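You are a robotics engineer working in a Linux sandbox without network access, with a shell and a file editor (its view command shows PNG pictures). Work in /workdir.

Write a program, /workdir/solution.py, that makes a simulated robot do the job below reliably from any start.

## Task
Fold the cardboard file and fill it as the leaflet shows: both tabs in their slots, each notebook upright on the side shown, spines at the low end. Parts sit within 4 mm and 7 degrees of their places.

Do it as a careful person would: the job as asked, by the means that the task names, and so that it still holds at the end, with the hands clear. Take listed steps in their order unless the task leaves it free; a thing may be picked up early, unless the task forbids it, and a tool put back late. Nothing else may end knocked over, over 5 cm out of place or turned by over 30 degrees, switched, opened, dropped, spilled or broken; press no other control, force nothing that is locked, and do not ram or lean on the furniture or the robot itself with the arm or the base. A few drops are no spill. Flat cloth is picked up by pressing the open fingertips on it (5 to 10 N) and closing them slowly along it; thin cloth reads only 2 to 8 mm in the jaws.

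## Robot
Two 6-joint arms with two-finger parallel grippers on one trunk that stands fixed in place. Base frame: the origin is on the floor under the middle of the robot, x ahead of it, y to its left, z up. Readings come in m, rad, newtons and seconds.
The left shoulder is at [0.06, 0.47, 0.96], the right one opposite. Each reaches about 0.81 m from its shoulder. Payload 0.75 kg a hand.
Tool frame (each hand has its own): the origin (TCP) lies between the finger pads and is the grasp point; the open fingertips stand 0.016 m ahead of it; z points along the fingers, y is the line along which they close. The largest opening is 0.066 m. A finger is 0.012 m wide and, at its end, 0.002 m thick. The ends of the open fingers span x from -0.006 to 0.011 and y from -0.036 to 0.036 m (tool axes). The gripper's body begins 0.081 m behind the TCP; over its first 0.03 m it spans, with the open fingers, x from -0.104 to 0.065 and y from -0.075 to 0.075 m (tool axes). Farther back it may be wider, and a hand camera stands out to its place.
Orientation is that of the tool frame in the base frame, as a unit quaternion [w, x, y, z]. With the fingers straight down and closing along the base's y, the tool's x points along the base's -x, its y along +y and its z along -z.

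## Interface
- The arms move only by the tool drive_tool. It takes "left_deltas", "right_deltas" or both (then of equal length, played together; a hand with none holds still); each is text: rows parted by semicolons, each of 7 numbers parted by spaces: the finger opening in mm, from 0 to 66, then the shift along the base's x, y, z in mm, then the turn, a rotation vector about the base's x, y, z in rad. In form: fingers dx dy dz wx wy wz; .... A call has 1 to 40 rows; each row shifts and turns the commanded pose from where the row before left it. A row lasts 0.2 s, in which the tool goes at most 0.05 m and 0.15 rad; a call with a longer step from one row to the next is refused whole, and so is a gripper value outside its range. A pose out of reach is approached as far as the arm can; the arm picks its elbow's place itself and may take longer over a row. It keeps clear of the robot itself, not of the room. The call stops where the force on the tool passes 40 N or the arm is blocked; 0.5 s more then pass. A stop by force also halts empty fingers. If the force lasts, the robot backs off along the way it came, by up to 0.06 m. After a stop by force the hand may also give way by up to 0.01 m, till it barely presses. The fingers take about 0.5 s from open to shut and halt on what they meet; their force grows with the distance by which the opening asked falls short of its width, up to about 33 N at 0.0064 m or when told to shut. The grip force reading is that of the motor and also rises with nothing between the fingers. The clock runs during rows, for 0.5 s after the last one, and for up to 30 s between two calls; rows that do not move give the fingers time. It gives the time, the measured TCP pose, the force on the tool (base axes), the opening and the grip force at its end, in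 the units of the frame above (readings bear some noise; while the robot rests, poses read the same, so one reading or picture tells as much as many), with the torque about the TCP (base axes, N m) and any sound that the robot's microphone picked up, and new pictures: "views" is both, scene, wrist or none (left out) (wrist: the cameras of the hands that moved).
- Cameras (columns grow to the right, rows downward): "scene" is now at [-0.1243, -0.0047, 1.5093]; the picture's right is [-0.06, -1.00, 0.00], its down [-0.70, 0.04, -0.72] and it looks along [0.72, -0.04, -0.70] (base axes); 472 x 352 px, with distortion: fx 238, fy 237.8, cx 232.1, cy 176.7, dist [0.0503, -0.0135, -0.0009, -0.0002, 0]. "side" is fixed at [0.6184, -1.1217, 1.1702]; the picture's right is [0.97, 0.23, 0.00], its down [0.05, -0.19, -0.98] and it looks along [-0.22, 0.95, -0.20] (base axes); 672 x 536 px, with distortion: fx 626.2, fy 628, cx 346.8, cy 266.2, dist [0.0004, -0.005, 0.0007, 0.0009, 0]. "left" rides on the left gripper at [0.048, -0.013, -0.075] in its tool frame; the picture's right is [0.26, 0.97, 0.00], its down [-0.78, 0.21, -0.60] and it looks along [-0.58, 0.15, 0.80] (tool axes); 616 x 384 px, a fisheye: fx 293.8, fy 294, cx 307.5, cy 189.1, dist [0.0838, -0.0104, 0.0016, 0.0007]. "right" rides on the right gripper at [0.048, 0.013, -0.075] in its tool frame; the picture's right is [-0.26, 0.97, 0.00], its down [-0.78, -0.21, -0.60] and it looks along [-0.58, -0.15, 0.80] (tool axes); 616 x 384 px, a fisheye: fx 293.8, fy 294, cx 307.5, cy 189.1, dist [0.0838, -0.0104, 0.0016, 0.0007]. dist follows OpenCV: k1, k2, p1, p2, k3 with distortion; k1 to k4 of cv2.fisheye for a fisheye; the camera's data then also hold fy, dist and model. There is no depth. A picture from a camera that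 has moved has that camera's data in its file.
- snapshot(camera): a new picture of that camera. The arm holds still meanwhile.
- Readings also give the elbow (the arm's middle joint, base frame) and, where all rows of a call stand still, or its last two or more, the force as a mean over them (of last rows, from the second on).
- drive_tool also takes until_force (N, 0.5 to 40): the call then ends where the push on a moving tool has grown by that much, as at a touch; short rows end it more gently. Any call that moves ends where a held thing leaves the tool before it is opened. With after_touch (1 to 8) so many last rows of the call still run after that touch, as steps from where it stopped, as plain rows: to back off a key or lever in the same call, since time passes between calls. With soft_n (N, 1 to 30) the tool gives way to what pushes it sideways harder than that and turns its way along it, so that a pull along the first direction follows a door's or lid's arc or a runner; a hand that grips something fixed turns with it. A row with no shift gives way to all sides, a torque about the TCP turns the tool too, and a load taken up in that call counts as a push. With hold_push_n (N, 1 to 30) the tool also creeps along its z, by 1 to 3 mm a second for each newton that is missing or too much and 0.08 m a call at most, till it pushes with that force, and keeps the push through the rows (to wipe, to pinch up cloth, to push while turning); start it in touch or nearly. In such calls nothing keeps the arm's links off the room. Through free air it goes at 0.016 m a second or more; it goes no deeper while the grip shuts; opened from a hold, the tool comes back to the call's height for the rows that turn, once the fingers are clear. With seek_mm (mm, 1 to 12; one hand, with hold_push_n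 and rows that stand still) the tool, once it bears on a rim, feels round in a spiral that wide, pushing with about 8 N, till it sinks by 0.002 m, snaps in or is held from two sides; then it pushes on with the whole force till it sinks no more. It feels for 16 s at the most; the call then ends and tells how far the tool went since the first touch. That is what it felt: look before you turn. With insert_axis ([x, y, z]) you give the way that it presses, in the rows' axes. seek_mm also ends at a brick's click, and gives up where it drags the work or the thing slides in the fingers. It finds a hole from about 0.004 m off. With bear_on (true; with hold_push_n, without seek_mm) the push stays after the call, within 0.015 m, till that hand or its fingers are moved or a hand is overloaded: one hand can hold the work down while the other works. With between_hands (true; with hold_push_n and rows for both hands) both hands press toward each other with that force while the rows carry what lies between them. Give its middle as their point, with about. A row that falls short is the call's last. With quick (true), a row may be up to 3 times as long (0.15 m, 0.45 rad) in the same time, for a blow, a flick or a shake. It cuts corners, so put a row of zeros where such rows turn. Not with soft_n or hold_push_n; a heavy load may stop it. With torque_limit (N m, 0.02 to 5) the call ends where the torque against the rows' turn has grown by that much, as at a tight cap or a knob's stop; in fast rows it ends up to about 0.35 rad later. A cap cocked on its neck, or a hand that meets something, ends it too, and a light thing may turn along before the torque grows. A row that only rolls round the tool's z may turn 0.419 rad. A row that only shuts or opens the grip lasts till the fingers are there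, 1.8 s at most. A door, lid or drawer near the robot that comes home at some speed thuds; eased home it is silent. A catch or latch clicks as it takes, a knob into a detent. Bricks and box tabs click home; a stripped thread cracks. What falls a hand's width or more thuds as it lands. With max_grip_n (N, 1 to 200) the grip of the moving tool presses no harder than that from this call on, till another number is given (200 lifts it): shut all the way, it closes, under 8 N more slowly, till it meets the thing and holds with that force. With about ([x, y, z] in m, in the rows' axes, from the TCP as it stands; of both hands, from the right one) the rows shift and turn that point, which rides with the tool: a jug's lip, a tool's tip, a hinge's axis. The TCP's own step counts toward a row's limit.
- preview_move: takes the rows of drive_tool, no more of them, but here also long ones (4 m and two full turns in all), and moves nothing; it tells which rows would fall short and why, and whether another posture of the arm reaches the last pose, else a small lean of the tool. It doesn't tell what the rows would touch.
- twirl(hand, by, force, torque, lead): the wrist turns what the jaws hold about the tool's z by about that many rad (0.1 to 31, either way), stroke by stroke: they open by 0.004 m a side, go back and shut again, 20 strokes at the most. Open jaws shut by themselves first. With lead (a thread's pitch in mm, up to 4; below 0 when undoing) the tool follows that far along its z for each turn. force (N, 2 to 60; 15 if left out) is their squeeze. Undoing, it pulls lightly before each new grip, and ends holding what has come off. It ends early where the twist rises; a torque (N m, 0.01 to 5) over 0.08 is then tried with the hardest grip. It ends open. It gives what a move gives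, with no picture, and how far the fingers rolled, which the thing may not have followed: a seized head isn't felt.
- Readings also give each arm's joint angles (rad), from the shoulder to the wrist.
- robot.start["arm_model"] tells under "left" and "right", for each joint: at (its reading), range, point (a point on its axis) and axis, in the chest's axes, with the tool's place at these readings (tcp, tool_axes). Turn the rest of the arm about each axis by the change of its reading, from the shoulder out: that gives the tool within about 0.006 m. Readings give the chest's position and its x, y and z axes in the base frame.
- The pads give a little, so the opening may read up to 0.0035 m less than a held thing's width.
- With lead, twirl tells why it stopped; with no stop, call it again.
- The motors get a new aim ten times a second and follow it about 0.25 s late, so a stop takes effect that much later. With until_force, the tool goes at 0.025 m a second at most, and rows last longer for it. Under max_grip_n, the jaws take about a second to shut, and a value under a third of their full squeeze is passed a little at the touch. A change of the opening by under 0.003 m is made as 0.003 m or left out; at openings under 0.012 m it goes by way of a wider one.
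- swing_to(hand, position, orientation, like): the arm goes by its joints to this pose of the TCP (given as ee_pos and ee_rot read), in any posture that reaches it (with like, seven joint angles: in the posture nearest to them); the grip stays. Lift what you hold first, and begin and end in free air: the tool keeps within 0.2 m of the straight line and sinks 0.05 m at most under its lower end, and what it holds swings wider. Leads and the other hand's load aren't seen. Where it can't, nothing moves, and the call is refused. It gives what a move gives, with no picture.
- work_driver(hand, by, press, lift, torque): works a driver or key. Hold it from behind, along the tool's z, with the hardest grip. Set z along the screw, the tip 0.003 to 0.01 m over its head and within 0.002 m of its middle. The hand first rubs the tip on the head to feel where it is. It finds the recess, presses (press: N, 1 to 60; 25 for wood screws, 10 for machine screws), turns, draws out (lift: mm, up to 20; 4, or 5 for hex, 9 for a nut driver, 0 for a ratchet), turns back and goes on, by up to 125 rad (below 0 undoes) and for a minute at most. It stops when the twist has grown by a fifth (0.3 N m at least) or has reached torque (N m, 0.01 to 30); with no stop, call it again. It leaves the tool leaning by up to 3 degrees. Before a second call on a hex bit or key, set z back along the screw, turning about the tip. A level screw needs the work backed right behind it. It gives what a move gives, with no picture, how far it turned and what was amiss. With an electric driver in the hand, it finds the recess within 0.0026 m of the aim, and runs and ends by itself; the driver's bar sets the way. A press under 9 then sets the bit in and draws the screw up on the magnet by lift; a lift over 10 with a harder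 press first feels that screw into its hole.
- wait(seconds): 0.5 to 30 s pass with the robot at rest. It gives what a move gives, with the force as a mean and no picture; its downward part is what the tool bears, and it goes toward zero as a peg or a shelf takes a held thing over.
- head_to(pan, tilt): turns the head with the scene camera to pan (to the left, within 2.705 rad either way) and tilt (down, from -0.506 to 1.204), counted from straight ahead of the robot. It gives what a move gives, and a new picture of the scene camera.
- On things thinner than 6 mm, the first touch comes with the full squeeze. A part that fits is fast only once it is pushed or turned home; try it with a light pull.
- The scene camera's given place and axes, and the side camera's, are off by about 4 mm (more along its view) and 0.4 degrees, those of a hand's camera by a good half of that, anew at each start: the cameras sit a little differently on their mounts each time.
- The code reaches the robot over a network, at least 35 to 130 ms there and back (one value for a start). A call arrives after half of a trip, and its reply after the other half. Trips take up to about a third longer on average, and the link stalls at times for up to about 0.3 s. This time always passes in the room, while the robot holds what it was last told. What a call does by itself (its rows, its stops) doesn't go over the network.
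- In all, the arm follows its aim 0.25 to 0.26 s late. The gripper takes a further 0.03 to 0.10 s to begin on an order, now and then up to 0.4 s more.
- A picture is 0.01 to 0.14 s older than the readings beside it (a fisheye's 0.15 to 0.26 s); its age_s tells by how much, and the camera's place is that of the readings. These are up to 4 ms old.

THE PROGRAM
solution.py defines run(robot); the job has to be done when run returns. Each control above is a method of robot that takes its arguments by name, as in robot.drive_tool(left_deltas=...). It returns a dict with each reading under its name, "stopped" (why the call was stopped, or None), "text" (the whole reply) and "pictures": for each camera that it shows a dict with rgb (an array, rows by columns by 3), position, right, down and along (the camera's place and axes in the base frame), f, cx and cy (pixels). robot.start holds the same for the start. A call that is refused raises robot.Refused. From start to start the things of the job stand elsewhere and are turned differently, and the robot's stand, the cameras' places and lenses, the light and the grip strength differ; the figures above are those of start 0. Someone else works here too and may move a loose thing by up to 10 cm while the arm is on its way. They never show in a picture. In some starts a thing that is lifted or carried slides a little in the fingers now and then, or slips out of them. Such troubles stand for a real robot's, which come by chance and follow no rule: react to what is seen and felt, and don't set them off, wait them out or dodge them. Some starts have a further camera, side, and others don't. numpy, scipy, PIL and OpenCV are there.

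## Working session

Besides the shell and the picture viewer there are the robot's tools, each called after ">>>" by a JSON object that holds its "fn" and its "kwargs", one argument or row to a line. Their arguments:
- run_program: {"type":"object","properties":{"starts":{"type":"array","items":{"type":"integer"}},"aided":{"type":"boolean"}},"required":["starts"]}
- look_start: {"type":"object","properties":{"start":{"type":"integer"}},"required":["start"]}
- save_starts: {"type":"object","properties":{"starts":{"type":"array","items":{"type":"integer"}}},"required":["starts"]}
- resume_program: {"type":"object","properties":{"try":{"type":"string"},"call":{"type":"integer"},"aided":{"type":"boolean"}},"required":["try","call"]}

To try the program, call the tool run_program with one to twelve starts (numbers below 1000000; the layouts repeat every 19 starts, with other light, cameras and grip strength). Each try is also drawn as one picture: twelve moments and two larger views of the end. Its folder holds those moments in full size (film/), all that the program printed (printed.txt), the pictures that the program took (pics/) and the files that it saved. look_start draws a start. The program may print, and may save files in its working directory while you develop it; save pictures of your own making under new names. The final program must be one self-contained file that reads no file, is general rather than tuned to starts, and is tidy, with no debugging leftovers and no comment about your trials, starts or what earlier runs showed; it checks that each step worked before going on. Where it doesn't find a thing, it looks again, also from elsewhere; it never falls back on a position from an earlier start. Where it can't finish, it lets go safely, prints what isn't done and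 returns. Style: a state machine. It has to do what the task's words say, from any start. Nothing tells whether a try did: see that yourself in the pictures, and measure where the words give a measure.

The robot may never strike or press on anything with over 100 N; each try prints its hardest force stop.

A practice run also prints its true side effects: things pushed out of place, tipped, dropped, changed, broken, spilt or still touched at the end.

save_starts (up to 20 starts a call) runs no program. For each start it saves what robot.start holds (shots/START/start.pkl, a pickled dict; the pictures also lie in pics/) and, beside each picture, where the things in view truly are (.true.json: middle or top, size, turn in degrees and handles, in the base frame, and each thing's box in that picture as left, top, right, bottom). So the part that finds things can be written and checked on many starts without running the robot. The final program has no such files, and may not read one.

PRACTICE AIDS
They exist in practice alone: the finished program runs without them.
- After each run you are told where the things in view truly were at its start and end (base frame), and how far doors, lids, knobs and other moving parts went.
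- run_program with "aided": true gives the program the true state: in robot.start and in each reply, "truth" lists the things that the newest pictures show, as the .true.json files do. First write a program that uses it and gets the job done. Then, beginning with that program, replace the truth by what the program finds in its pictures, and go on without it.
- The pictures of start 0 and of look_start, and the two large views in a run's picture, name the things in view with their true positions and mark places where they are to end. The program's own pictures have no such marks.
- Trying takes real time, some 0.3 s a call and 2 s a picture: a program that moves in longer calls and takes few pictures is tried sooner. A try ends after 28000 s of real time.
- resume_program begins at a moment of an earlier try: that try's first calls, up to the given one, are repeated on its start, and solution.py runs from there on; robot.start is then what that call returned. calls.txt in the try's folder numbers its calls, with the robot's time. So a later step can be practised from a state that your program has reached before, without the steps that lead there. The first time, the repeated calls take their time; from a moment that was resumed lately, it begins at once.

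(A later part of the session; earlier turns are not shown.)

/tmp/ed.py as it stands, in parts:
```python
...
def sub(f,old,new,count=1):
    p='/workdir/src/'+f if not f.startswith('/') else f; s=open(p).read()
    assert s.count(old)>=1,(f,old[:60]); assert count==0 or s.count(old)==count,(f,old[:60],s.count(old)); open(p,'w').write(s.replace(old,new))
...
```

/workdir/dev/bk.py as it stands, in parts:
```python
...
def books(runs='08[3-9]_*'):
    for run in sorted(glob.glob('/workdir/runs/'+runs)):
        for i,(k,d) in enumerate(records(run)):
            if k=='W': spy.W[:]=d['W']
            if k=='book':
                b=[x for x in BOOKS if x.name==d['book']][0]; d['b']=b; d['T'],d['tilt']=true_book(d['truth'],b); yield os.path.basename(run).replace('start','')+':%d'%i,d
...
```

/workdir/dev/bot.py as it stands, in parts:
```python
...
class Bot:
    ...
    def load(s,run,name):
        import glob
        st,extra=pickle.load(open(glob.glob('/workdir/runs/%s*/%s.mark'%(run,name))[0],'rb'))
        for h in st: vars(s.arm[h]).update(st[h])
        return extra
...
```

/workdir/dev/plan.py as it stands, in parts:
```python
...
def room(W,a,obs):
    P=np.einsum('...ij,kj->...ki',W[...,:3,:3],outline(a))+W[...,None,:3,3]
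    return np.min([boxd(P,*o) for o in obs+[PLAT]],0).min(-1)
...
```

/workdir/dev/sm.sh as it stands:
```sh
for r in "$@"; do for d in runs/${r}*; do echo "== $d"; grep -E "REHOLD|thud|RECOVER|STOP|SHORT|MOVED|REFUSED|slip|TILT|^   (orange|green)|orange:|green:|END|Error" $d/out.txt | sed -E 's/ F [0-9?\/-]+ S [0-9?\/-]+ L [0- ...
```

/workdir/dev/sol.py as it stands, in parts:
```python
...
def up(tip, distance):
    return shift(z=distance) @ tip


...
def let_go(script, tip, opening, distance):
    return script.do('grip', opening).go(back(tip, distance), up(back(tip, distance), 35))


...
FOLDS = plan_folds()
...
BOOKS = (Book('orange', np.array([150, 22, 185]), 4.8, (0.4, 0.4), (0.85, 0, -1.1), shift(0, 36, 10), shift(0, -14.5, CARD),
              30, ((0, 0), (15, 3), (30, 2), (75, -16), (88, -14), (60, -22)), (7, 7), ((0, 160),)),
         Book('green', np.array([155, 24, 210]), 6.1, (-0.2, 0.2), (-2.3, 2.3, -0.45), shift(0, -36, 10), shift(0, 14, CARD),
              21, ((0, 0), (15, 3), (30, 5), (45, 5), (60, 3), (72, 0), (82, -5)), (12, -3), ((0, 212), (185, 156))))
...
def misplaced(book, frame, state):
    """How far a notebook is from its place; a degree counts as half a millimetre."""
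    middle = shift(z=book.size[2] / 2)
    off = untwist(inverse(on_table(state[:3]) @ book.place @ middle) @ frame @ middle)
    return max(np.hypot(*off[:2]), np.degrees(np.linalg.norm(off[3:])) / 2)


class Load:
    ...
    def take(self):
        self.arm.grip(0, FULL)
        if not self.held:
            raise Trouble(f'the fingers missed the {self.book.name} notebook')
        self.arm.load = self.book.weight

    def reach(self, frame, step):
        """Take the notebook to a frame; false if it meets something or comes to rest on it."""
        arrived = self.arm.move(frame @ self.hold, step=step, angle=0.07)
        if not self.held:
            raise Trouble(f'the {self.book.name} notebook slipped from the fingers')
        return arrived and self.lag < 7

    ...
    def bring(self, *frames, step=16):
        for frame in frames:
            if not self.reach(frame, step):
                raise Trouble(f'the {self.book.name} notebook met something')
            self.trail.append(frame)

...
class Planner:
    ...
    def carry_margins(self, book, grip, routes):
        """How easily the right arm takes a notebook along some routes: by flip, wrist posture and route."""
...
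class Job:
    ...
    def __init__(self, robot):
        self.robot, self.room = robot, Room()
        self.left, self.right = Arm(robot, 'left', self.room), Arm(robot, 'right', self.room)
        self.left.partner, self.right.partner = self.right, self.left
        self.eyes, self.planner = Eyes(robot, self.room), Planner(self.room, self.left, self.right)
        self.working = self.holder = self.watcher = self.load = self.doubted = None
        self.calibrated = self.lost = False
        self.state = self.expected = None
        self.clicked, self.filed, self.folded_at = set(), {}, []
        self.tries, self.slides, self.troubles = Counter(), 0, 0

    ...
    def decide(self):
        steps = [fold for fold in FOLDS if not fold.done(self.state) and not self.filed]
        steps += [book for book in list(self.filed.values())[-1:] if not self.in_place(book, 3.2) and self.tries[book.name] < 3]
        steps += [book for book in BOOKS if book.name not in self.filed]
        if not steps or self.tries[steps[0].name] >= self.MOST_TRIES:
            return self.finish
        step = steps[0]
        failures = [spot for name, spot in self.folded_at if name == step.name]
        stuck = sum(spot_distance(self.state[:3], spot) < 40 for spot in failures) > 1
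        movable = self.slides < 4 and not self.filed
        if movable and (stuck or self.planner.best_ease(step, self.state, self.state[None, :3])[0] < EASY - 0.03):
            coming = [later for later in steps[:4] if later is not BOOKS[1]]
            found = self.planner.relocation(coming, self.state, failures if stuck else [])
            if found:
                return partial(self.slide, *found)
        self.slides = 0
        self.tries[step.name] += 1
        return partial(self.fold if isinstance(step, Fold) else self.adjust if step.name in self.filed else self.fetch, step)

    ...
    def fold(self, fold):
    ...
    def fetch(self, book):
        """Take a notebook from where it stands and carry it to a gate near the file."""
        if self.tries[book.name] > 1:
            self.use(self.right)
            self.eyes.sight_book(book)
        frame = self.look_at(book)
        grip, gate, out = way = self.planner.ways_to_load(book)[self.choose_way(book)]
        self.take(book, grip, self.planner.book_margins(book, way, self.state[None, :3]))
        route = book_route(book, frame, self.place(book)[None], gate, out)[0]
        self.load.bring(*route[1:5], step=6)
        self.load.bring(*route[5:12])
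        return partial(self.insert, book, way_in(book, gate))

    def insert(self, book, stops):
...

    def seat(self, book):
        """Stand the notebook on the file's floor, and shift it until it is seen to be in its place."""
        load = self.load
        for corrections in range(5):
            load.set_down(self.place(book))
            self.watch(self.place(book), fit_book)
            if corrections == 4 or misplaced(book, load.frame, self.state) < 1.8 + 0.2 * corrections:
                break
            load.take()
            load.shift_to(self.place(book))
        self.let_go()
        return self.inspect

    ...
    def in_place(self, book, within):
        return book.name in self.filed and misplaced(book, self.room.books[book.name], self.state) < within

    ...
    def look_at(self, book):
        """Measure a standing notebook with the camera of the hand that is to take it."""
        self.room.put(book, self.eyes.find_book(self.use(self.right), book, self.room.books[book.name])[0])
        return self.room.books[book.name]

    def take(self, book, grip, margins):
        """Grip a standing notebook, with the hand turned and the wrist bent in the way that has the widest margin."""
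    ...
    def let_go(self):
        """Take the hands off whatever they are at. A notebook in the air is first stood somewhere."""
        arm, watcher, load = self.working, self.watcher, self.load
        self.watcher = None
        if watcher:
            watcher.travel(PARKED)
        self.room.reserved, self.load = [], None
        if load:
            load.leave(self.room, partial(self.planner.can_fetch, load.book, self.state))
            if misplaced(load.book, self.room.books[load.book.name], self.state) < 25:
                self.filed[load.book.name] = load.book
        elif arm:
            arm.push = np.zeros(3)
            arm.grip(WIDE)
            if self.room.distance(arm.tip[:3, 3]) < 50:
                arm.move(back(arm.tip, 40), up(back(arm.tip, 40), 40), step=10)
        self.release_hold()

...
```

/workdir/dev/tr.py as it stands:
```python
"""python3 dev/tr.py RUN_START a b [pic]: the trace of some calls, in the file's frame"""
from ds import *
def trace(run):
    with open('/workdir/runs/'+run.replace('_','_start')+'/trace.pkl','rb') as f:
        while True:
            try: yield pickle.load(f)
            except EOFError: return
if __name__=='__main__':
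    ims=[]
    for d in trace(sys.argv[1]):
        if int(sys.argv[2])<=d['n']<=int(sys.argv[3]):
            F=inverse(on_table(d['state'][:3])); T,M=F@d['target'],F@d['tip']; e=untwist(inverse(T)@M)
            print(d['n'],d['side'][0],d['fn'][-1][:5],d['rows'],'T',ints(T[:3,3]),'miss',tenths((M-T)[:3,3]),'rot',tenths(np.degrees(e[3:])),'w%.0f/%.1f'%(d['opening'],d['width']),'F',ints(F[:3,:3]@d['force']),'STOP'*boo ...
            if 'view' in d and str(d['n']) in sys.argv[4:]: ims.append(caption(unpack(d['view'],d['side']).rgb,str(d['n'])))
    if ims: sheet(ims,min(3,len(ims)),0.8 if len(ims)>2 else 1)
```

```bash
cd /workdir && cat src/70_plan.py src/75_eyes.py; sh dev/sm.sh 097_start260 | tail -40
```

```text
# ---------------------------------------------------------------- planning

SPOTS = grid(np.arange(260, 620, 20), np.arange(-140, 480, 20), np.arange(-180, 180, 10))
EASY, FAIR, BARELY = 0.22, 0.08, 0.02


class Planner:
    """Tells how easily a step is done with the file at some spot, and where to take the file if it is not."""

    def __init__(self, room, left, right):
        self.room, self.left, self.right = room, left, right

    def ways(self, fold, state):
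        """The left arm works; where the file has to be held, the arms may also change parts."""
        scripts = fold.moves(state)
        return [(self.left, script) for script in scripts] + [(self.right, script) for script in scripts if script.holds]

    def script_ease(self, arm, script, shape, spots):
        ease = script.margins(arm, spots).max((0, 1))
        if len(script.carried) > 1:
            swept = carry(np.array(script.carried[1:]), shape).reshape(-1, 3)
            fair = np.flatnonzero(ease > 0)
            ease[fair[self.room.clearance(carry(on_table(spots[fair]), swept)).min(1) < 10]] = 0
        if script.holds:
            fair = ease > 0
            ease[fair] = np.minimum(ease[fair], script.hold_margins(arm, spots[fair]).max(0))
        return ease

    def carry_margins(self, book, grip, routes):
        """How easily the right arm takes a notebook along some routes: by flip, wrist posture and route."""
        hold, room = book_hold(book, *grip), self.room.without(*[other.name for other in (*filed_before(book), book)])
        own = box_distance(carry(hold @ np.array([HERE, FLIP]), BODY[:, :3]), *standing(HERE, book.size)) - BODY[:, 3]
        tips = np.concatenate([routes[:, :1] @ hover(hold), routes @ hold], 1)
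        strong = 0.5 * self.right.reach.spare_torque(tips[:, 4:], book.weight).min(1)
        margins = np.minimum(self.right.reach.margins(tips, room, straightest=0.05), strong)
        return np.minimum(margins, 0.35 + 0.03 * own.min(1)[:, None, None])

    def ways_to_load(self, book):
        """Each grip with each gate, and with the shortest way out that suits it."""
        outs = ways_out(book, self.room.books[book.name])
        gaps = self.room.without('rack', *self.room.books).clearance(carry(outs[:, 2:4], outline_of(book.size))).min((1, 2))
        worth = np.array([self.carry_margins(book, grip, outs).max((0, 1)) for grip in book.grips])
        worth = np.minimum(worth, 0.3) - 0.02 * np.arange(len(outs)) - (gaps < min(12, gaps[0]))
        return [(grip, gate, way) for grip, way in zip(book.grips, worth.argmax(1)) for gate in book.gates]

    def book_margins(self, book, way, spots):
        grip, gate, out = way
        files, frame = on_table(spots), self.room.books[book.name]
        if self.carry_margins(book, grip, ways_out(book, frame)[out, None]).max() < 0:
            return np.zeros((2, 2, len(spots)))
        routes = book_route(book, frame, files @ book.place, gate, out)
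        outlines = carry(routes[:, :12], outline_of(book.size))
        clear = self.room.without(*[other.name for other in (*filed_before(book), book)]).clearance(outlines[:, 5:]).min((1, 2)) > 12
        for box in FILE_BOXES + [standing(other.place, other.size) for other in filed_before(book)]:
            gaps = box_distance(carry(inverse(files)[:, None], outlines), *box).min(-1)
            clear &= gaps[:, 2:].min(1) > np.clip(gaps[:, 0] - 2, 0, 12)
        return self.carry_margins(book, grip, routes) * clear

    def can_fetch(self, book, state, frame):
        """Whether a notebook could be brought to the file if it stood at some frame."""
        room = self.room.without(book.name)
        room.books = {**room.books}
        room.put(book, frame)
        return Planner(room, self.left, self.right).ease(book, state, state[None, :3]).max() > FAIR

    def ease(self, step, state, spots):
        """The ease of each way to do a step, at each spot."""
        if isinstance(step, Book):
            return np.array([self.book_margins(step, way, spots).max((0, 1)) for way in self.ways_to_load(step)])
        shape = shape_of(state)
        return np.array([self.script_ease(*way, shape, spots) for way in self.ways(step, state)])

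    def best_ease(self, step, state, spots):
        """The ease of the best way at each spot; the file stays at one spot for both notebooks."""
        ease = np.full(len(spots), 0.4)
        for part in BOOKS if isinstance(step, Book) else [step]:
            fair = ease > 0
            ways = self.ease(part, state, spots[fair])
            ease[fair] = np.minimum(ease[fair], (np.minimum(ways, 0.4) * (1 - 0.009 * np.arange(len(ways)))[:, None]).max(0))
        return ease

    def rank_spots(self, steps, state, spots):
        """A merit for each spot: it must suit the first step, and is the better the more of the next it suits."""
        merit, left = np.zeros(len(spots)), np.arange(len(spots))
        for i, step in enumerate(steps):
            ease = self.best_ease(step, state, spots[left])
            merit[left] += np.where(ease > BARELY, 0.3 + ease + np.minimum(3 * ease, 0.3) + (ease > EASY), 0) * 0.35 ** i
            left = left[ease > BARELY]
            left = left[np.argsort(-merit[left])[:1500]]
            if not len(left):
                break
            if isinstance(step, Fold):
                state = altered(state, step.result)
        return merit

    def roads(self, state):
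        """The file's spot and those that it can be slid to, the way's length to each, and the one before it on the way."""
        shape = shape_of(state)
        spots = SPOTS[self.room.overhang(shape, SPOTS) < 0]
        gaps = self.room.leeway(shape, spots).min(1)
        spots, gaps = np.vstack([state[:3], spots[gaps > 15]]), np.r_[15, gaps[gaps > 15]]
        a, b = KDTree((spots * (1, 1, 2) + 360) % (3000, 3000, 720), boxsize=(3000, 3000, 720)).query_pairs(35, output_type='ndarray').T
        first = [i for i in np.argsort(spot_distance(spots, state[:3]))[1:80] if self.room.lets_through(shape, state[:3], spots[i])]
        a, b = np.r_[a[a > 0], np.zeros(len(first), int)], np.r_[b[a > 0], first].astype(int)
        lengths = spot_distance(spots[a], spots[b]) * np.maximum(3 - np.minimum(gaps[a], gaps[b]) / 15, 1)
        return spots, *dijkstra(csr_matrix((lengths, (a, b)), shape=(len(spots),) * 2), False, 0, True)

    def slide(self, state, road, least):
        """The arm and the script that take the file along a road of spots with some ease, straight if that is free; or None."""
        if self.room.lets_through(shape_of(state), road[0], road[-1]):
            road = road[0] + spot_way(road[0], road[-1]) * np.linspace(0, 1, 8)[:, None]
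        scripts = ways_to_slide(state, inverse(on_table(road[0])) @ on_table(road))
        ways = ((arm, script) for arm in (self.left, self.right) for script in scripts)
        return next((way for way in ways if way[1].margins(way[0], road[:1]).max() > least), None)

    def relocation(self, steps, state, shunned):
        """The best slide that makes the next steps easier, or else one that leads toward it; None to stay."""
        def road_to(i):
            return road_to(before[i]) + [i] if i else [0]

        spots, lengths, before = self.roads(state)
        fair = np.isfinite(lengths) & self.room.holds(shape_of(state), spots) | (lengths == 0)
        merit = np.zeros(len(spots))
        merit[fair] = self.rank_spots(steps, state, spots[fair])
        for spot in shunned:
            merit[spot_distance(spots, spot) < 70] *= 0.3
        worth = merit - 2e-4 * lengths
        better = np.flatnonzero(worth > worth[0] + 0.04)
        better = better[np.argsort(-worth[better])]
        goals = np.r_[better[:20], better[20:620:6]]
        good = self.best_ease(steps[0], state, spots[np.r_[0, goals]]) > FAIR + 0.04
        halts = [i for goal in better[:60:20] for i in road_to(goal)[-2:1:-1] if not good[0]]
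        goals = *goals[good[1:]], *halts, *goals[~good[1:]]
        slides = (self.slide(state, spots[road_to(i)], least) for least in (0.17, 0.06)[:2 - good[0]] for i in goals)
        return next(filter(None, slides), None)

# ----------------------------------------------------------------- looking

class Eyes:
    """Chooses where to look from, and tells what is there."""

    def __init__(self, robot, room):
        self.robot, self.room = robot, room
        self.chance = np.random.default_rng(0)

    def scene(self, *head):
        reply = self.robot.head_to(pan=head[0], tilt=head[1]) if head else self.robot.snapshot(camera='scene')
        picture = reply['pictures']['scene']
        return View(picture, camera_place(picture)).balance(np.array([450, 150]))

    def survey(self, elsewhere):
        """Find everything on the table with the head's camera; gives the state of the blank."""
        aside = elsewhere * self.chance.uniform(-1, 1, 2) * (0.3, 0.12)
        views = [self.scene(*np.array([pan, 0.8]) + aside) for pan in (0.6, -0.35, 0.15)][::-1]
        state = find_blank(views)
        rack, merit, _ = sight_rack(BOOKS, views[0], np.array([550, 0, 0]), 416, 180)
        leaflet, share = sight_leaflet(views, np.array([650, 200, -90]), 352, 78)
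        if merit < 1 or share < 0.5:
            raise Trouble(f'the {"rack" if merit < 1 else "leaflet"} is not in sight')
        self.room.put_rack(rack, BOOKS)
        self.room.put_leaflet(leaflet)
        map_table(self.room, views, state)
        return state

    def look_round(self):
        """Notice if the rack, with the notebooks that wait in it, or the leaflet has been moved."""
        view, waiting = self.scene(), [book for book in BOOKS if self.room.in_rack(book)]
        if waiting:
            rack, merit, before = sight_rack(waiting, view, self.room.rack, 112, 48)
            if merit > max(1, 1.5 * before):
                self.room.put_rack(rack, waiting)
        leaflet, share = sight_leaflet([view], self.room.leaflet, 112, 42)
        if share > 0.8:
            self.room.put_leaflet(leaflet)

    def sight_book(self, book):
        """Notice if a notebook stands elsewhere than it is thought to, in the rack or on the table."""
        spot, merit, before = sight_rack([book], self.scene(), spot_of(self.room.books[book.name] @ inverse(book.slot)), 416, 180)
        if merit > max(0.5, 1.5 * before):
            self.room.stand(book, spot_of(on_table(spot) @ book.slot))

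    def sight_file(self, state, reach, turn):
        """Where the head's camera sees the file in some shape, the rack aside."""
        view = self.scene()
        rack = view.project(carry(on_table(self.room.rack), outline_of(RACK)))
        cv2.fillConvexPoly(view.usable, cv2.convexHull(np.int32(rack)), 0)
        return match_outline([view], partial(contour, state), state[:3], reach, turn)[0]

    def in_the_way(self, arm, boxes=()):
        return [*boxes, *self.room.things.values(), *arm.partner.boxes(arm.partner.target)]

    def places(self, arm, things, slopes, count, had, steep):
        """Joint angles for looking at some points; slopes tells what a view measures."""
        candidates = viewpoints(arm, self.room, things, (275, 400), self.chance, 60, steep)
        if len(candidates) < 12:
            candidates = np.vstack([candidates, viewpoints(arm, self.room, things, (400, 560), self.chance, 60, steep)])
        return most_telling(candidates, lambda joints: slopes(arm.lens.but(place=arm.camera(joints))), count, arm.goal, had)

    @staticmethod
    def look_from(arm, places):
        views = []
        for joints in places:
            arm.travel(joints)
            views.append(arm.look())
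        return views

    def file_places(self, arm, state, focus, count, had, boxes):
        """Where to look at the file from, above all at some of its panels."""
        def slopes(view):
            edge = view.but(boxes=boxes).trace(contour, state)
            shown = view.shows(view.project(edge.points))
            in_focus = (shown * focus[edge.panel]).sum() / focus[EDGE_PANEL].sum()
            return (state_slopes(state, edge) / view.pixel_size(edge.points)[:, None])[shown] * (shown.sum() / (len(shown) + 1)) ** 2 * (0.1 + in_focus)

        points = each(panel_frames(state)[EDGE_PANEL], EDGE_POINTS)
        stressed = np.resize(points[focus[EDGE_PANEL]][::7], (len(points) // 10, 3))
        return self.places(arm, np.vstack([points[::7], stressed]), slopes, count, had, 0.55 if self.room.reserved else 0.72)

    def find_file(self, arm, guesses, creases, boxes=(), earlier=()):
        """The file's state. Looks again while it is unclear, above all at some creases, or not as first guessed."""
        focus = np.array([name in creases or not creases for name in PANELS])
        watched = [0, 1, *[SLOT[name] for name in creases if name[0] not in ('top', 'inner')]]
        expected, aim, places, boxes = guesses[0], guesses[0], [], self.in_the_way(arm, boxes)
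        views = [view.balance(aim[:2]).but(boxes=boxes) for view in earlier]
        for count in (2, 1, 1):
            more = self.file_places(arm, aim, focus, count, places, boxes)
            places += more
            views += [view.balance(aim[:2]).but(boxes=boxes) for view in self.look_from(arm, more)]
            state, doubt, share = fit_file(views, guesses, 24, 9)
            if share < 0.8:
                state, doubt, share = max((state, doubt, share), fit_file(views, guesses, 160, 60), key=lambda fit: fit[2])
            surprising = any(fold.done(state) != fold.done(expected) for fold in FOLDS)
            if share > 0.87 and doubt[watched].max() < 3.5 and (len(places) > 2 or not surprising):
                break
            if share > 0.65:
                aim, guesses = state, [np.r_[state[:3], guess[3:]] for guess in guesses]
        if share < (0.68 if spot_distance(state[:3], expected[:3]) < 8 else 0.75):
            raise Lost('the file is not where it should be')
        return state

    @staticmethod
    def still_there(view, outline, frame):
        """Whether a view shows the outline of a thing about where it was."""
        fitting = snap([view], outline, frame, freedom((4, 4, 1), (0.1, 0.1, 1.5)), (9, 6, 4, 3))[1]
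        return len(fitting) >= 0.4 * view.shows(view.project(view.trace(outline).points)).sum()

    def find_book(self, arm, book, frame, fit=fit_book):
        """The frame of a notebook that is about where it is thought to be, and the views that show it."""
        def slopes(view):
            edge = view.but(boxes=boxes).trace(book_outline, book, frame)
            shown = view.shows(view.project(edge.points))
            return view.slopes(edge, frame)[shown] * freedom(1, 0.3) * shown.sum() / (len(shown) + 10)

        boxes, places, views = self.room.hiding(book) + arm.partner.boxes(arm.partner.target), [], []
        for count in (2, 1, 1):
            more = self.places(arm, carry(frame, outline_of(book.size)), slopes, count, places, 0.45)
            places += more
            views += self.look_from(arm, more)
            in_colour = [book_view(view, book, boxes) for view in views]
            found = fit(in_colour, book, frame)
            share, weight = book_shown(in_colour, book, found)
            if (share > 0.65 and weight > 15) or (len(views) == 4 and share > 0.5 and weight > 5):
                return found, views
        raise Trouble(f'the {book.name} notebook is not where it should be')
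== runs/097_start260
 179 raise first side:4(0.32) @439,158,-69 slip
 474 latch low wall:0(0.41) @440,118,-110 !sste+11 slip click
 584 latch tall wall:4(0.42) @398,-1,-61 slip click
 orange r3 err -2.8,-0.8,-0.6 yaw 0.1 
 orange held2 @-1.8,9.7,158.5 yaw -0.0 err 0.4,-0.9,-1.0 yaw 0.2 
 orange held2 @-3.7,9.3,146.5 yaw 1.0 tilt 1.0 err 0.5,-1.3,-0.2 yaw -0.1 (file err -1.4,1.1,0.4)
 orange l2 @-0.4,6.0,-0.5 yaw 1.0 err -0.3,0.1,0.0 yaw -0.8 (file err -1.0,1.5,0.1)
 orange l2 @-1.1,0.7,-0.5 yaw 1.0 err 0.4,0.3,0.4 yaw -0.9 (file err -0.6,1.3,-0.1)
 746 orange:(75, -16),(0, 160),3(0.30) @400,-40,-10 (file err 0.4,1.3,0.2) (file err -0.7,0.6,-0.6)
 orange l2 @-1.1,0.7,-0.5 yaw 1.0 err 0.0,0.0,0.3 yaw -0.7 
 green r2 err -3.7,-1.5,-1.9 yaw -0.7 
 green held2 @-0.3,15.1,210.0 yaw 1.0 err -0.6,-0.6,-0.6 yaw -0.6 
 green held2 @-1.6,0.6,149.0 yaw 1.0 err -0.5,0.2,-0.7 yaw -0.7 (file err -0.7,2.2,-0.2)
 green l2 @-0.3,0.5,0.0 yaw 0.5 err 0.5,0.6,-0.4 yaw -0.9 (file err -1.1,1.9,-0.2)
 834 green:(82, -5),(0, 212),2(0.31) @406,-40,-11 (file err -0.5,1.5,0.3) (file err -0.7,2.0,-0.3)
 orange l4 @-3.7,0.7,-0.5 yaw 0.5 err -1.0,0.4,0.1 yaw 0.5 
 green l2 @-0.3,0.5,0.0 yaw 0.5 err -1.4,0.0,-0.7 yaw 0.2 
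END (look) sim 1730 real 2099 cpu 456
```

```bash
cd /workdir && cp -r src dev/src_097 && cat > dev/edit.py <<'EOF'
from ed import *
sub('80_job',"""        self.clicked, self.filed, self.folded_at = set(), {}, []
""","""        self.clicked, self.filed, self.brought, self.folded_at = set(), {}, {}, []
""")
sub('80_job',"""        steps = [fold for fold in FOLDS if not fold.done(self.state) and not self.filed]
""","""        if len(self.filed) == 2 and not self.in_place(BOOKS[0], 3.8) and self.tries['unload'] < 2:
            return partial(self.unload, BOOKS[1])
        steps = [fold for fold in FOLDS if not fold.done(self.state) and not self.filed]
""")
sub('80_job',"""        self.load.bring(*route[5:12])
""","""        self.load.bring(*route[5:12])
        self.brought[book.name] = grip, self.load.trail
""")
sub('80_job',"""    def seat(self, book):
""","""    def unload(self, book):
        \"\"\"Take a notebook out again by the way it came, to make room for the fingers at the one beside it.\"\"\"
        self.tries['unload'] += 1
        self.tries[BOOKS[0].name] = 0
        frame, (grip, trail) = self.look_at(book), self.brought[book.name]
        self.take(book, grip, self.planner.carry_margins(book, grip, np.array([[frame, trail[-1], trail[-4]]])))
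        self.load.trail = trail
        self.load.reach(up(self.load.frame, 14), 3)
        self.let_go()
        return self.inspect

    def seat(self, book):
""")
sub('80_job',"""            if misplaced(load.book, self.room.books[load.book.name], self.state) < 25:
                self.filed[load.book.name] = load.book
""","""            self.filed.pop(load.book.name, None)
            if misplaced(load.book, self.room.books[load.book.name], self.state) < 25:
                self.filed[load.book.name] = load.book
""")
EOF
python3 dev/edit.py && python3 dev/build.py; cat src/55_arm.py src/50_room.py
```

```text
# ------------------------------------------------------------------ an arm

WIDE, FULL = 66, 200
# The joints are soft and stick. What each falls short of its aim, in rad:
SAG = np.array([0, 2.9, 2, 10, 8, 0]) * 1e-3        # per N m of the arm's weight
GIVE = np.array([2.3, 2.9, 2, 10, 8, 0]) * 1e-3     # per N m of a push
STICK = np.array([3, 8, 9.5, 5, 6.5, 4.5]) * 1e-3   # against the way it turns
BIND = np.array([0, 1.2, 0, 0, 0, 0]) * 1e-3        # the same, per N m
PARKED = np.array([0, *bend(300, 340), 0, np.pi - 0.4 - sum(bend(300, 340)), 0])


def raised(side, joints, height=1200):
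    """The same posture with the wrist high above everything."""
    wrist = chain(side, joints)[2][3] - SHOULDER[side]
    high = joints.copy()
    high[1:3] = bend(np.clip(np.hypot(*wrist[:2]), 250, 450), max(height - SHOULDER[side][2], min(wrist[2], 370)))
    pitch = joints[4] + np.cos(joints[3]) * (joints - high)[1:3].sum()
    high[4] = np.clip(pitch, LOWEST[4] + 0.15, HIGHEST[4] - 0.15)
    return high


class Arm:
    """Takes the fingertips to poses in the base frame, aiming ahead by what the joints fall short."""

    def __init__(self, robot, side, room):
        self.robot, self.side, self.room = robot, side, room
        self.reach, self.reply, self.partner = Reach(side), robot.start, None
        picture = robot.start['pictures'][side]
        self.mount = inverse(self.read_pose()) @ camera_place(picture)
        self.lens = View(picture, self.mount, free_of_fingers(side))
        self.opening, self.push, self.load, self.clicks = WIDE, np.zeros(3), 0, 0
        self.settle()

    def call(self, control, **arguments):
        self.reply = getattr(self.robot, control)(**arguments)
        self.clicks += len(re.findall(r'heard:.*click', self.reply['text']))

    def read(self, name):
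        return self.reply[f'{self.side}_{name}']

    def read_pose(self):
        return pose(Rotation.from_quat(np.roll(self.read('ee_rot'), -1)).as_matrix(), 1000 * np.array(self.read('ee_pos')))

    @property
    def joints(self):
        q = np.delete(self.read('joint angles'), 2)
        slopes, miss = jacobian(self.side, q), (self.read_pose() - forward(self.side, q))[:3, 3]
        return q + np.linalg.solve(slopes.T @ slopes + 2e4 * np.eye(6), slopes.T @ miss)

    @property
    def tip(self):
        return self.reach.tip(self.joints)

    @property
    def target(self):
        return self.reach.tip(self.goal)

    @property
    def width(self):
        return 1000 * self.read('opening')

    def camera(self, joints, errors=None):
        reach = self.reach if errors is None else Reach(self.side, errors)
        return reach.tip(joints) @ inverse(TIP) @ self.mount @ twist(reach.errors[12:])

    def boxes(self, tip):
        """Boxes round the fingers, the hand and the links, with the fingertips at some pose."""
        _, axes, points = chain(self.side, self.nearest(tip))
        boxes = [(tip @ shift(z=-48), np.array([18, 45, 50])), (tip @ shift(-22, 0, -165), np.array([92, 80, 72]))]
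        for a, b in ((points[1], points[2]), (points[2], points[3])):
            boxes.append((hand((a + b) / 2, b - a, axes[1]), np.array([45, 45, np.linalg.norm(b - a) / 2 + 45])))
        return boxes

    def nearest(self, tip):
        both = self.reach.joints(tip)
        return both[abs(both - self.goal).sum(1).argmin()]

    def settle(self):
        self.goal, self.way, self.bias = self.joints, np.zeros(6), np.zeros(6)
        self.aim = forward(self.side, self.lead())

    def relax(self):
        """Aim so that the hand neither pushes nor moves."""
        aim, self.load = self.aim, 0
        self.settle()
        self.aim = aim
        self.move(self.target)

    def lead(self):
        torque = jacobian(self.side, self.goal).T / 1000
        weight, push = weight_torque(self.side, self.goal) - self.load * torque @ Z, torque @ self.push
        pushed = 0.6 * np.clip(push / 3, -1, 1)
        way = pushed + (1 - abs(pushed)) * self.way
        return self.goal + self.bias - SAG * weight + GIVE * push + way * (STICK + BIND * abs(weight + push))

    def row(self, tip, opening):
        joints = self.nearest(tip)
        self.way = np.clip(self.way + (joints - self.goal) / 0.0015, -1, 1)
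        self.goal, self.opening = joints, min(opening, WIDE)
        led = forward(self.side, self.lead())
        way, turn = led[:3, 3] - self.aim[:3, 3], turn_between(self.aim, led)
        part = 1 / max(1, np.linalg.norm(way) / 49, np.linalg.norm(turn) / 0.148)
        self.aim = pose(rotation(part * turn) @ self.aim[:3, :3], self.aim[:3, 3] + part * way)
        return '%.1f %.3f %.3f %.3f %.6f %.6f %.6f' % (self.opening, *part * way, *part * turn)

    def drive(self, rows, **options):
        self.call('drive_tool', **{f'{self.side}_deltas': '; '.join(rows)}, **options)
        stopped, short = self.reply['stopped'], 'out of reach' in self.reply['text']
        arrived = not stopped and not (short and np.linalg.norm((self.tip - self.target)[:3, 3]) > 12)
        if stopped or short:
            self.settle()
        return arrived

    def move(self, *tips, opening=None, step=20, angle=0.1, **options):
        """Go through these poses; false if something is in the way."""
        plan, start = [], self.target
        for tip, width in zip(tips, np.broadcast_to(self.opening if opening is None else opening, len(tips))):
            plan += [(between, width) for between in fill_in(start, [tip], step, angle)]
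            start = tip
        while plan:
            if self.drive([self.row(*part) for part in plan[:40]], **options):
                plan = plan[40:]
            elif 'left the tool' in self.reply['text'] and not self.load:
                row = re.search(r'stopped in row (\d+)', self.reply['text'])
                plan = plan[int(row[1]) if row else 40:]
            else:
                return False
        return True

    def trim(self, before):
        """From now on aim off by what the joints fall short; those at rest since before may have to be turned back."""
        miss = self.goal - self.joints
        way = self.way * np.where(miss * np.sign(self.way) < -0.001, 0.4, 1) + miss / STICK
        self.way = np.where(abs(self.goal - before) < 0.003, np.clip(way, -1, 1), self.way)
        self.bias = np.clip(self.bias + miss * (abs(self.way) == 1), -0.02, 0.02)

    def grip(self, opening, force=None, **options):
        self.opening = min(opening, WIDE)
        self.drive([f'{self.opening:.1f} 0 0 0 0 0 0'], **options, **({'max_grip_n': force} if force else {}))

    def press(self, newtons):
        """Lean on what is under the fingertips."""
        tip, before = self.target, self.way
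        torque = jacobian(self.side, self.goal).T @ (-newtons * Z) / 1000
        after = np.where(abs(GIVE * torque) > 0.001, np.sign(torque), before)
        rows = []
        for t in (0.25, 0.5, 0.75, 1):
            self.push, self.way = -t * newtons * Z, before + t * (after - before)
            rows.append(self.row(tip, self.opening))
        self.drive(rows)

    def loosen(self):
        self.push = np.zeros(3)
        self.move(shift(z=5) @ self.target, opening=self.width + 8)

    def pause(self, seconds):
        self.call('wait', seconds=seconds)

    def swing(self, joints, halvings=3):
        start = self.joints
        self.goal, self.way, self.bias = joints, np.clip((joints - start) / 0.01, -1, 1), np.zeros(6)
        led = np.clip(self.lead(), LOWEST, HIGHEST)
        self.aim = forward(self.side, led)
        try:
            self.call('swing_to', hand=self.side, position=(self.aim[:3, 3] / 1000).tolist(), like=np.insert(led, 2, 0).tolist(),
                      orientation=np.roll(Rotation.from_matrix(self.aim[:3, :3]).as_quat(), 1).tolist())
        except self.robot.Refused as refusal:
            self.settle()
            if not halvings:
                raise Trouble(f'the {self.side} arm may not swing there: {refusal}') from refusal
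            self.swing((start + joints) / 2, halvings - 1)
            self.swing(joints, halvings - 1)
        if self.reply['stopped']:
            self.partner.reply = self.reply
            self.partner.settle()
            self.settle()
            if halvings:
                self.swing(start, 0)
            raise Trouble(f'the {self.side} arm was stopped on its way')

    def balls(self, postures):
        """Balls round the open hand and the forearm, for each of some postures."""
        tips = np.array([self.reach.tip(joints) for joints in postures])
        forearm = SHOULDER[self.side] + np.linspace(*self.reach.elbow_and_wrist(tips), 6, axis=1)
        centres = np.hstack([carry(tips, OPEN_HAND[:, :3]), forearm])
        return np.insert(centres, 3, np.r_[OPEN_HAND[:, 3], [45] * 6], 2)

    def gaps(self, stops):
        """How near the arm comes to anything as it swings through some postures, and its balls on the way."""
        balls = self.balls(np.vstack([np.linspace(a, b, 16) for a, b in zip(stops, stops[1:])]))
        other_arm = ball_gaps(balls, self.partner.balls([self.partner.goal])[0]).min(-1)
        return np.minimum(self.room.distance(balls[..., :3]) - balls[..., 3], other_arm).min(1), balls

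    def slack(self, stops):
        """By how much the arm keeps farther from everything than it should, swinging on through these postures."""
        gaps, balls = self.gaps([self.goal, *stops])
        near_ends = [gaps[i] - 3 + 0.15 * np.linalg.norm(balls - balls[i], axis=-1).max(1) for i in (0, -1)]
        return (gaps - np.minimum(np.minimum(*near_ends), 55)).min()

    def travel(self, joints):
        """Go to these joint angles by the shortest way that is clear."""
        rise, descend = raised(self.side, self.goal), raised(self.side, joints)
        both = self.reach.joints(shift(z=90) @ self.reach.tip(joints))
        over = np.clip(both[abs(both - joints).sum(1).argmin()], LOWEST + 0.05, HIGHEST - 0.05)
        routes = [[*leave, *arrive, joints] for leave in ([], [rise]) for arrive in ([], [over], [descend], [descend, over])]
        for stop in max([*routes, [PARKED, joints]], key=lambda stops: min(self.slack(stops), 0) - 0.5 * len(stops)):
            self.swing(stop)

    def park(self):
        for stop in (raised(self.side, self.goal, 1300), PARKED):
            if abs(stop - self.goal).max() > 0.05:
                self.swing(stop)

    def look(self):
        """A picture of the hand's camera; the fingers must be wide open."""
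        self.grip(WIDE, views='wrist')
        return View(self.reply['pictures'][self.side], self.camera(self.joints), self.lens.usable)

# ------------------------------------------------------------ room to move

TIP = shift(3.2, 0, 16)
FLIP = pose(rotation(np.pi * Z))
TRUNK = {'platform': (shift(-100, 0, 700), np.array([275, 620, 130])), 'mast': (shift(-90, 0, 1200), np.array([100, 60, 400]))}
LEAFLET, LEAFLET_HALF = hinge((0, 0, 0), X, -28) @ shift(z=150), np.array([210, 8, 150])
RACK = np.array([164, 124, 70])
# Balls round the gripper's body, its neck and its open fingers, from the fingertips: x, y, z and radius.
BODY = np.array([(-3, -55, -111, 26), (-3, 55, -111, 26), (-3, 0, -111, 26), (-83, 0, -116, 30), (45, 0, -94, 22),
                 (-3, 0, -156, 40), (-3, 0, -216, 45)], float)
GRIPPER = np.vstack([BODY, (0, 0, -61, 20)])
SHUT_HAND = np.vstack([GRIPPER, (0, 0, -10, 20)])
OPEN_HAND = np.vstack([GRIPPER, [(0, s * y, z, r) for s in (-1, 1) for y, z, r in ((35, -6, 8), (44, -45, 18))]])


def body_balls(tips):
    """The balls of the gripper's body at some poses, either way round."""
    centres = carry(np.array([tips, tips @ FLIP]), BODY[:, :3])
    return np.concatenate([centres, centres[..., :1] * 0 + BODY[:, 3:]], -1).reshape(-1, 4)


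def ball_gaps(these, those):
    return np.linalg.norm(these[..., None, :3] - those[:, :3], axis=-1) - these[..., 3:] - those[:, 3]


class Room:
    """What stands round the file, and where the table ends."""

    def __init__(self):
        self.things = dict(TRUNK)
        self.table, self.rack, self.leaflet, self.books = None, None, None, {}
        self.file_states, self.reserved = [], []

    def put(self, book, frame):
        self.books[book.name], self.things[book.name] = frame, standing(frame, book.size)

    def stand(self, book, spot):
        """Put a notebook on the table, or on the rack's floor if that is at the spot."""
        in_rack = box_distance(on_table(spot)[:3, 3], *self.things['rack']) < 1
        self.put(book, up(on_table(spot), in_rack * book.slot[2, 3]))

    def put_rack(self, spot, books):
        self.rack, self.things['rack'] = spot, standing(on_table(spot), RACK)
        for book in books:
            self.put(book, on_table(spot) @ book.slot)

    def put_leaflet(self, spot):
        self.leaflet, self.things['leaflet'] = spot, (on_table(spot) @ LEAFLET, LEAFLET_HALF)
        self.things.setdefault('wall', (on_table(spot) @ shift(y=250), np.array([500, 50, 900])))

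    def in_rack(self, book):
        return self.books[book.name][2, 3] > TABLE + 7

    def without(self, *names):
        other = copy(self)
        other.things = {name: box for name, box in self.things.items() if name not in names}
        return other

    def hiding(self, book):
        """The boxes that may hide a notebook."""
        files = [(on_table(state[:3]) @ frame, half) for state in self.file_states for frame, half in FILE_BOXES]
        return [*self.without(book.name).things.values(), *files]

    def clearance(self, points):
        return np.min([box_distance(points, *box) for box in (*self.things.values(), *self.reserved)], 0)

    def distance(self, points):
        """As clearance, but also from the table and from the file in any state that it may be in."""
        cards = [card_distance(state, points).min(-1) for state in self.file_states]
        return np.min([self.clearance(points), points[..., 2] - TABLE, *cards], 0)

    def overhang(self, shape, spots):
        """By how much a shape is too far out at these spots: its middle must be well on the table, its rim nearly so."""
        beyond = box_distance(carry(on_table(spots), np.vstack([np.zeros(3), shape[shape[:, 2] < 30]])), *self.table)
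        return np.maximum(beyond[:, 0] + 55, beyond.max(1) - 20)

    def holds(self, shape, spots, gap=20):
        """Whether a shape fits at these spots: safely on the table, and clear of everything."""
        return (self.overhang(shape, spots) < 0) & (self.clearance(carry(on_table(spots), shape)).min(1) > gap)

    def leeway(self, shape, spots):
        """How near things the points of a shape come at these spots. Flat card passes under the platform."""
        points = carry(on_table(spots), shape)
        platform = np.where(shape[:, 2] < 12, np.inf, box_distance(points, *TRUNK['platform']))
        return np.minimum(self.without('platform').clearance(points), platform)

    def lets_through(self, shape, start, goal):
        """Whether a shape can be slid straight to a spot. A point that is near something at first has to move away."""
        way = spot_way(start, goal)
        spots = start + way * np.linspace(0, 1, 3 + int(np.linalg.norm(way * (1, 1, 6)) / 20))[:, None]
        points, gaps, overhang = carry(on_table(spots), shape), self.leeway(shape, spots), self.overhang(shape, spots)
        needed = np.minimum(gaps[0] - 2 + 0.15 * np.linalg.norm(points - points[0], axis=-1), 15)
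        return (gaps > needed).all() and overhang.max() < max(overhang[0], 0) + 10


class Reach:
    """An arm's kinematics with the errors of this robot: of its stand, its joints and its camera's mount."""

    SPREAD = np.array([10, 10, 5, 0.0055, 0.0055, 0.02] + [0.003] * 3 + [0.04] * 3 + [2.6] * 3 + [0.0026] * 3)

    def __init__(self, side, errors=np.zeros(18)):
        self.side, self.errors, self.offsets = side, errors, errors[6:12]
        self.stand = shift(*SHOULDER[side]) @ twist(errors[:6]) @ shift(*-SHOULDER[side])

    def tip(self, joints):
        return self.stand @ forward(self.side, joints + self.offsets) @ TIP

    def joints(self, tips):
        return solve(self.side, inverse(self.stand) @ tips @ inverse(TIP)) - self.offsets

    def gaps(self, tips, room):
        """How near the gripper and the forearm come to things and to the shoulder, and how near to the table."""
        balls = carry(tips, SHUT_HAND[:, :3])
        floor = (balls[..., :-1, 2] - TABLE - GRIPPER[:, 3]).min(-1)
        shoulder = np.linalg.norm(balls[..., :2] - SHOULDER[self.side][:2], axis=-1) - 90
        shoulder += np.maximum(balls[..., 2] - 1000, 0)
        return (np.minimum(room.clearance(balls), shoulder) - SHUT_HAND[:, 3]).min(-1), floor

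    def trunk_gaps(self, joints):
        """How near the open hand comes to the trunk as the robot itself reckons it, which keeps it away."""
        balls = carry(forward(self.side, joints) @ TIP, OPEN_HAND[:, :3])
        return np.min([box_distance(balls, *box) - OPEN_HAND[:, 3] for box in TRUNK.values()], (0, -1)) - 6

    def elbow_and_wrist(self, tips):
        """Where they are, from the shoulder."""
        wrist = carry(tips @ inverse(TIP), (0, 0, -HAND)) - SHOULDER[self.side]
        reach = np.hypot(wrist[..., :1], wrist[..., 1:2])
        lean = bend(reach, wrist[..., 2:])[0] + KINK
        return UPPER_ARM * np.concatenate([np.sin(lean) * wrist[..., :2] / reach, np.cos(lean)], -1), wrist

    def link_gaps(self, tips, points):
        """How near some points (..., k, 3) come to the middle lines of the arm's links."""
        elbow, wrist = self.elbow_and_wrist(tips)
        links = [a + t * (b - a) for a, b in ((0, elbow), (elbow, wrist)) for t in np.linspace(0, 1, 7)]
        return np.min([np.linalg.norm(points - SHOULDER[self.side] - at[..., None, :], axis=-1).min(-1) for at in links], 0)

    def spare_torque(self, tips, load):
        """How many N m more the shoulder could raise, with a load in the fingers."""
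        tips = inverse(self.stand) @ tips
        elbow, wrist = self.elbow_and_wrist(tips)
        moment = 8.4 * elbow + 9.5 * wrist + (3 + load) * (carry(tips, (0, 0, -16)) - SHOULDER[self.side])
        return 12.3 - (moment[..., :2] * unit(wrist[..., :2])).sum(-1) / 1000

    def margins(self, paths, room, straightest=0.25):
        """How easily paths (n, poses, 4, 4) are followed, by flip and wrist posture; in rad, 20 mm count 0.3."""
        out = []
        for tips in (paths, paths @ FLIP):
            q = self.joints(tips)
            margin = np.minimum(0.1 + np.minimum(q - LOWEST, HIGHEST - q).min(-1), abs(q[..., 4] + self.offsets[4]))
            margin = np.minimum(margin, q[..., 2] - KINK - straightest).min(-1)
            margin[abs(np.diff(q, axis=-2)).max((-1, -2), initial=0) > 1] = -1
            fair = margin.max(0) > 0
            things, floor = self.gaps(tips[fair], room)
            margin[:, fair] = np.minimum(margin[:, fair], np.minimum(0.015 * things, 0.1 + 0.03 * floor).min(-1))
            near = np.flatnonzero(fair)[(things.min(-1) < 60) & (things.min(-1) > 0) & (tips[fair, :, 0, 3].min(-1) < 470)]
            if len(near):
                margin[:, near] = np.minimum(margin[:, near], 0.015 * self.trunk_gaps(q[:, near]).min(-1))
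            out.append(margin)
        return np.array(out)
```

```bash
cd /workdir && cat dev/pl3.py; cat dev/tb.py; cat dev/pj.py; cat dev/pl6.py | head -30
```

```text
from ds import *
from multiprocessing import Pool
class A:
    def __init__(s,h,room): s.side=h; s.reach=Reach(h); s.room=room
R={int(r[2][0].split('_')[1])%19:r[2] for r in pickle.load(open('/workdir/dev/S.pkl','rb'))}
def setup(s):
    k,st,room=R[s]; room.reserved=[]; room.things.update(TRUNK); room.file_states=[]; room.things['wall']=(room.things['leaflet'][0]@inverse(LEAFLET)@shift(y=250),np.array([500,50,900]))
    P=Planner(room,A('left',room),A('right',room)); P.left.partner,P.right.partner=P.right,P.left; return st,room,P
def one(s):
    st,room,P=setup(s); txt='%d %s:'%(s,st[:3].round().astype(int)); t=time.time(); steps=FOLDS+list(BOOKS)
    for i,f in enumerate(steps):
        for hop in range(4):
            if P.best_ease(f,st,st[None,:3])[0]>EASY-0.03 or f is BOOKS[1]: break
            r=P.relocation([x for x in steps[i:i+4] if x is not BOOKS[1]],st,[])
            if r is None: break
            st=st.copy(); st[:3]=spot_of(on_table(st[:3])@r[1].carried[-1]); txt+=' %d>%s%s'%(i,r[0].side[0],st[:3].round().astype(int))
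        e=P.ease(f,st,st[None,:3])[:,0]; k=(np.minimum(e,.3)-.005*np.arange(len(e))).argmax()
        if e[k]<0.17 or isinstance(f,Book): txt+=' %d:%s(%.2f)'%(i,P.ways_to_load(f)[k] if isinstance(f,Book) else k,e[k])
        if isinstance(f,Fold): st=altered(st,f.result)
        else: room.put(f,on_table(st[:3])@f.place)
    return ' '.join(txt.split()).replace(', ',',').replace('[ ','[').replace('np.int64','')+' %.0fs'%(time.time()-t)
if __name__=='__main__':
    for r in Pool(2).imap(one,list(map(int,sys.argv[1:])) or range(19)): print(r,flush=True)
"""table maps for all recorded surveys; rebuilds S.pkl"""
from pj import *
from multiprocessing import Pool
def rect(v,sc=4):
    P=np.insert(grid(np.arange(1000,100,-sc),np.arange(800,-600,-sc)),2,TABLE,1); q=v.project(P).reshape(int(900/sc),-1,2).astype(np.float32)
    return cv2.remap(v.rgb,q[...,0],q[...,1],cv2.INTER_LINEAR)
OLD={r[2][0]:r[2][1:] for r in pickle.load(open('/workdir/dev/S.pkl','rb'))}
def one(run):
    V=[]
    for k,d in records(run):
        if k!='scene': break
        V.append(unpack(d['view'],None).balance(np.array([450,150])))
    if len(V)<3: return None
    room=Room(); e=Eyes(None,room); W=V[:3]; e.scene=lambda *a: W.pop(0)
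    tag=os.path.basename(run).replace('start','')
    try:
        if tag in OLD: st,room=OLD[tag]; room.things={k:v for k,v in room.things.items() if k[0]!='clutter'}; map_table(room,V[:3][::-1],st)
        else: st=e.survey(False)
    except Trouble as t: print(run,t); return None
    im=rect(V[2]); f=lambda P:np.int32(np.c_[800-P[:,1],1000-P[:,0]]/4)
    for n,(F,h) in [('t',room.table),*room.things.items()]:
        if n=='t' or n[0]=='clutter': cv2.polylines(im,[f(carry(F,np.array([(-1,-1,0),(1,-1,0),(1,1,0),(-1,1,0)])*h))],True,(255,0,0) if n=='t' else (0,0,255),1)
    tag=os.path.basename(run).replace('start',''); return tag,st,room,caption(im,'%s L%d'%(tag,int(tag[4:])%19))
if __name__=='__main__':
    runs={}
    for r in sorted(glob.glob('/workdir/runs/0[6-9]*_*')+glob.glob('/workdir/runs/1*_*')):
        if os.path.exists(r+'/data.pkl') and next(records(r))[0]=='scene': runs[int(r.split('start')[1])]=r
    R=[r for r in Pool(2).map(one,list(runs.values()),1) if r]; R.sort(key=lambda r:(int(r[0][4:])%19,r[0]))
    pickle.dump([(0,0,r[:3]) for r in R],open('/workdir/dev/S.pkl','wb')); print(len(R),len(runs)); pickle.dump([r[3] for r in R],open('/tmp/T.pkl','wb'))
    sheet(list({int(r[0][4:])%19:r[3] for r in R}.values()),4,1)
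from tr import *
import types
def job_at(run,n):
    path='/workdir/runs/'+run.replace('_','_start'); j=Job(types.SimpleNamespace(start=pickle.load(open(path+'/start.pkl','rb'))))
    views=[]
    for k,d in records(path):
        if k!='scene': break
        views.append(unpack(d['view'],None).balance(np.array([450,150])))
    j.eyes.scene=lambda *a: views.pop(0); j.eyes.survey(False)
    for d in trace(run):
        if d['n']>n: break
        arm=getattr(j,d['side']); arm.reach=Reach(d['side'],d['errors']); j.believe(d['state'])
    j.left.goal=j.right.goal=PARKED
    return j
if __name__=='__main__':
    j=job_at('092_247',660); P=j.planner; st=j.state; print(st,j.room.rack,j.room.leaflet)
    spots=np.vstack([st[:3],SPOTS[j.room.holds(shape_of(st),SPOTS)]]); t=time.time(); m=P.rank_spots([BOOKS[0]],st,spots); print(len(spots),time.time()-t,(m>0).sum(),np.sort(m)[::-1][[0,5,20,100]]*100)
    for i in np.argsort(-m)[:200:10]: print(spots[i],'%.2f'%m[i],P.slide(st,spots[i]) is not None,end='; ')
from pj import *
j=job_at(sys.argv[1],int(sys.argv[2])); P=j.planner; st=j.state; room=j.room; steps=[f for f in FOLDS if not f.done(st)]+list(BOOKS); shape=shape_of(st)
spots,lengths,before=P.roads(st); fair=np.isfinite(lengths)&room.holds(shape,spots); allfree=SPOTS[room.holds(shape,SPOTS)]
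print(text(st),steps[0].name,len(spots),np.isfinite(lengths).sum(),fair.sum(),len(allfree),'table',spot_of(room.table[0]),room.table[1],'rack',room.rack,'leaflet',room.leaflet)
print('here: leeway',room.leeway(shape,st[None,:3]).min(),'overhang',room.overhang(shape,st[None,:3]))
e=P.best_ease(steps[0],st,spots[fair]); o=np.argsort(-e)[:8]
for k in o: print(spots[fair][k],'%.2f'%e[k],'%.0f'%lengths[fair][k],end='; ')
print(); e=P.best_ease(steps[0],st,allfree); o=np.argsort(-e)[:12]
for k in o: print(allfree[k],'%.2f'%e[k],end='; ')
im=np.full((1000,1000,3),255,np.uint8); px=lambda p:np.int32(np.stack([700-p[...,1],1000-p[...,0]],-1))
for name,(F,h) in [*room.things.items(),('table',room.table)]: cv2.polylines(im,[cv2.convexHull(px(carry(F,grid((-1,1),(-1,1),(-1,1))*h)))],True,(0,0,0))
for sp,c in ((st[:3],(255,0,0)),(allfree[o[0]],(0,160,0)),(allfree[o[-1]],(0,0,255))):
    for F,p in zip(panel_frames(np.r_[sp,st[3:]]),PANELS.values()): cv2.polylines(im,[px(carry(F,np.insert(p.outline,2,0,1)))],True,c)
sheet([im],1,0.7)
```

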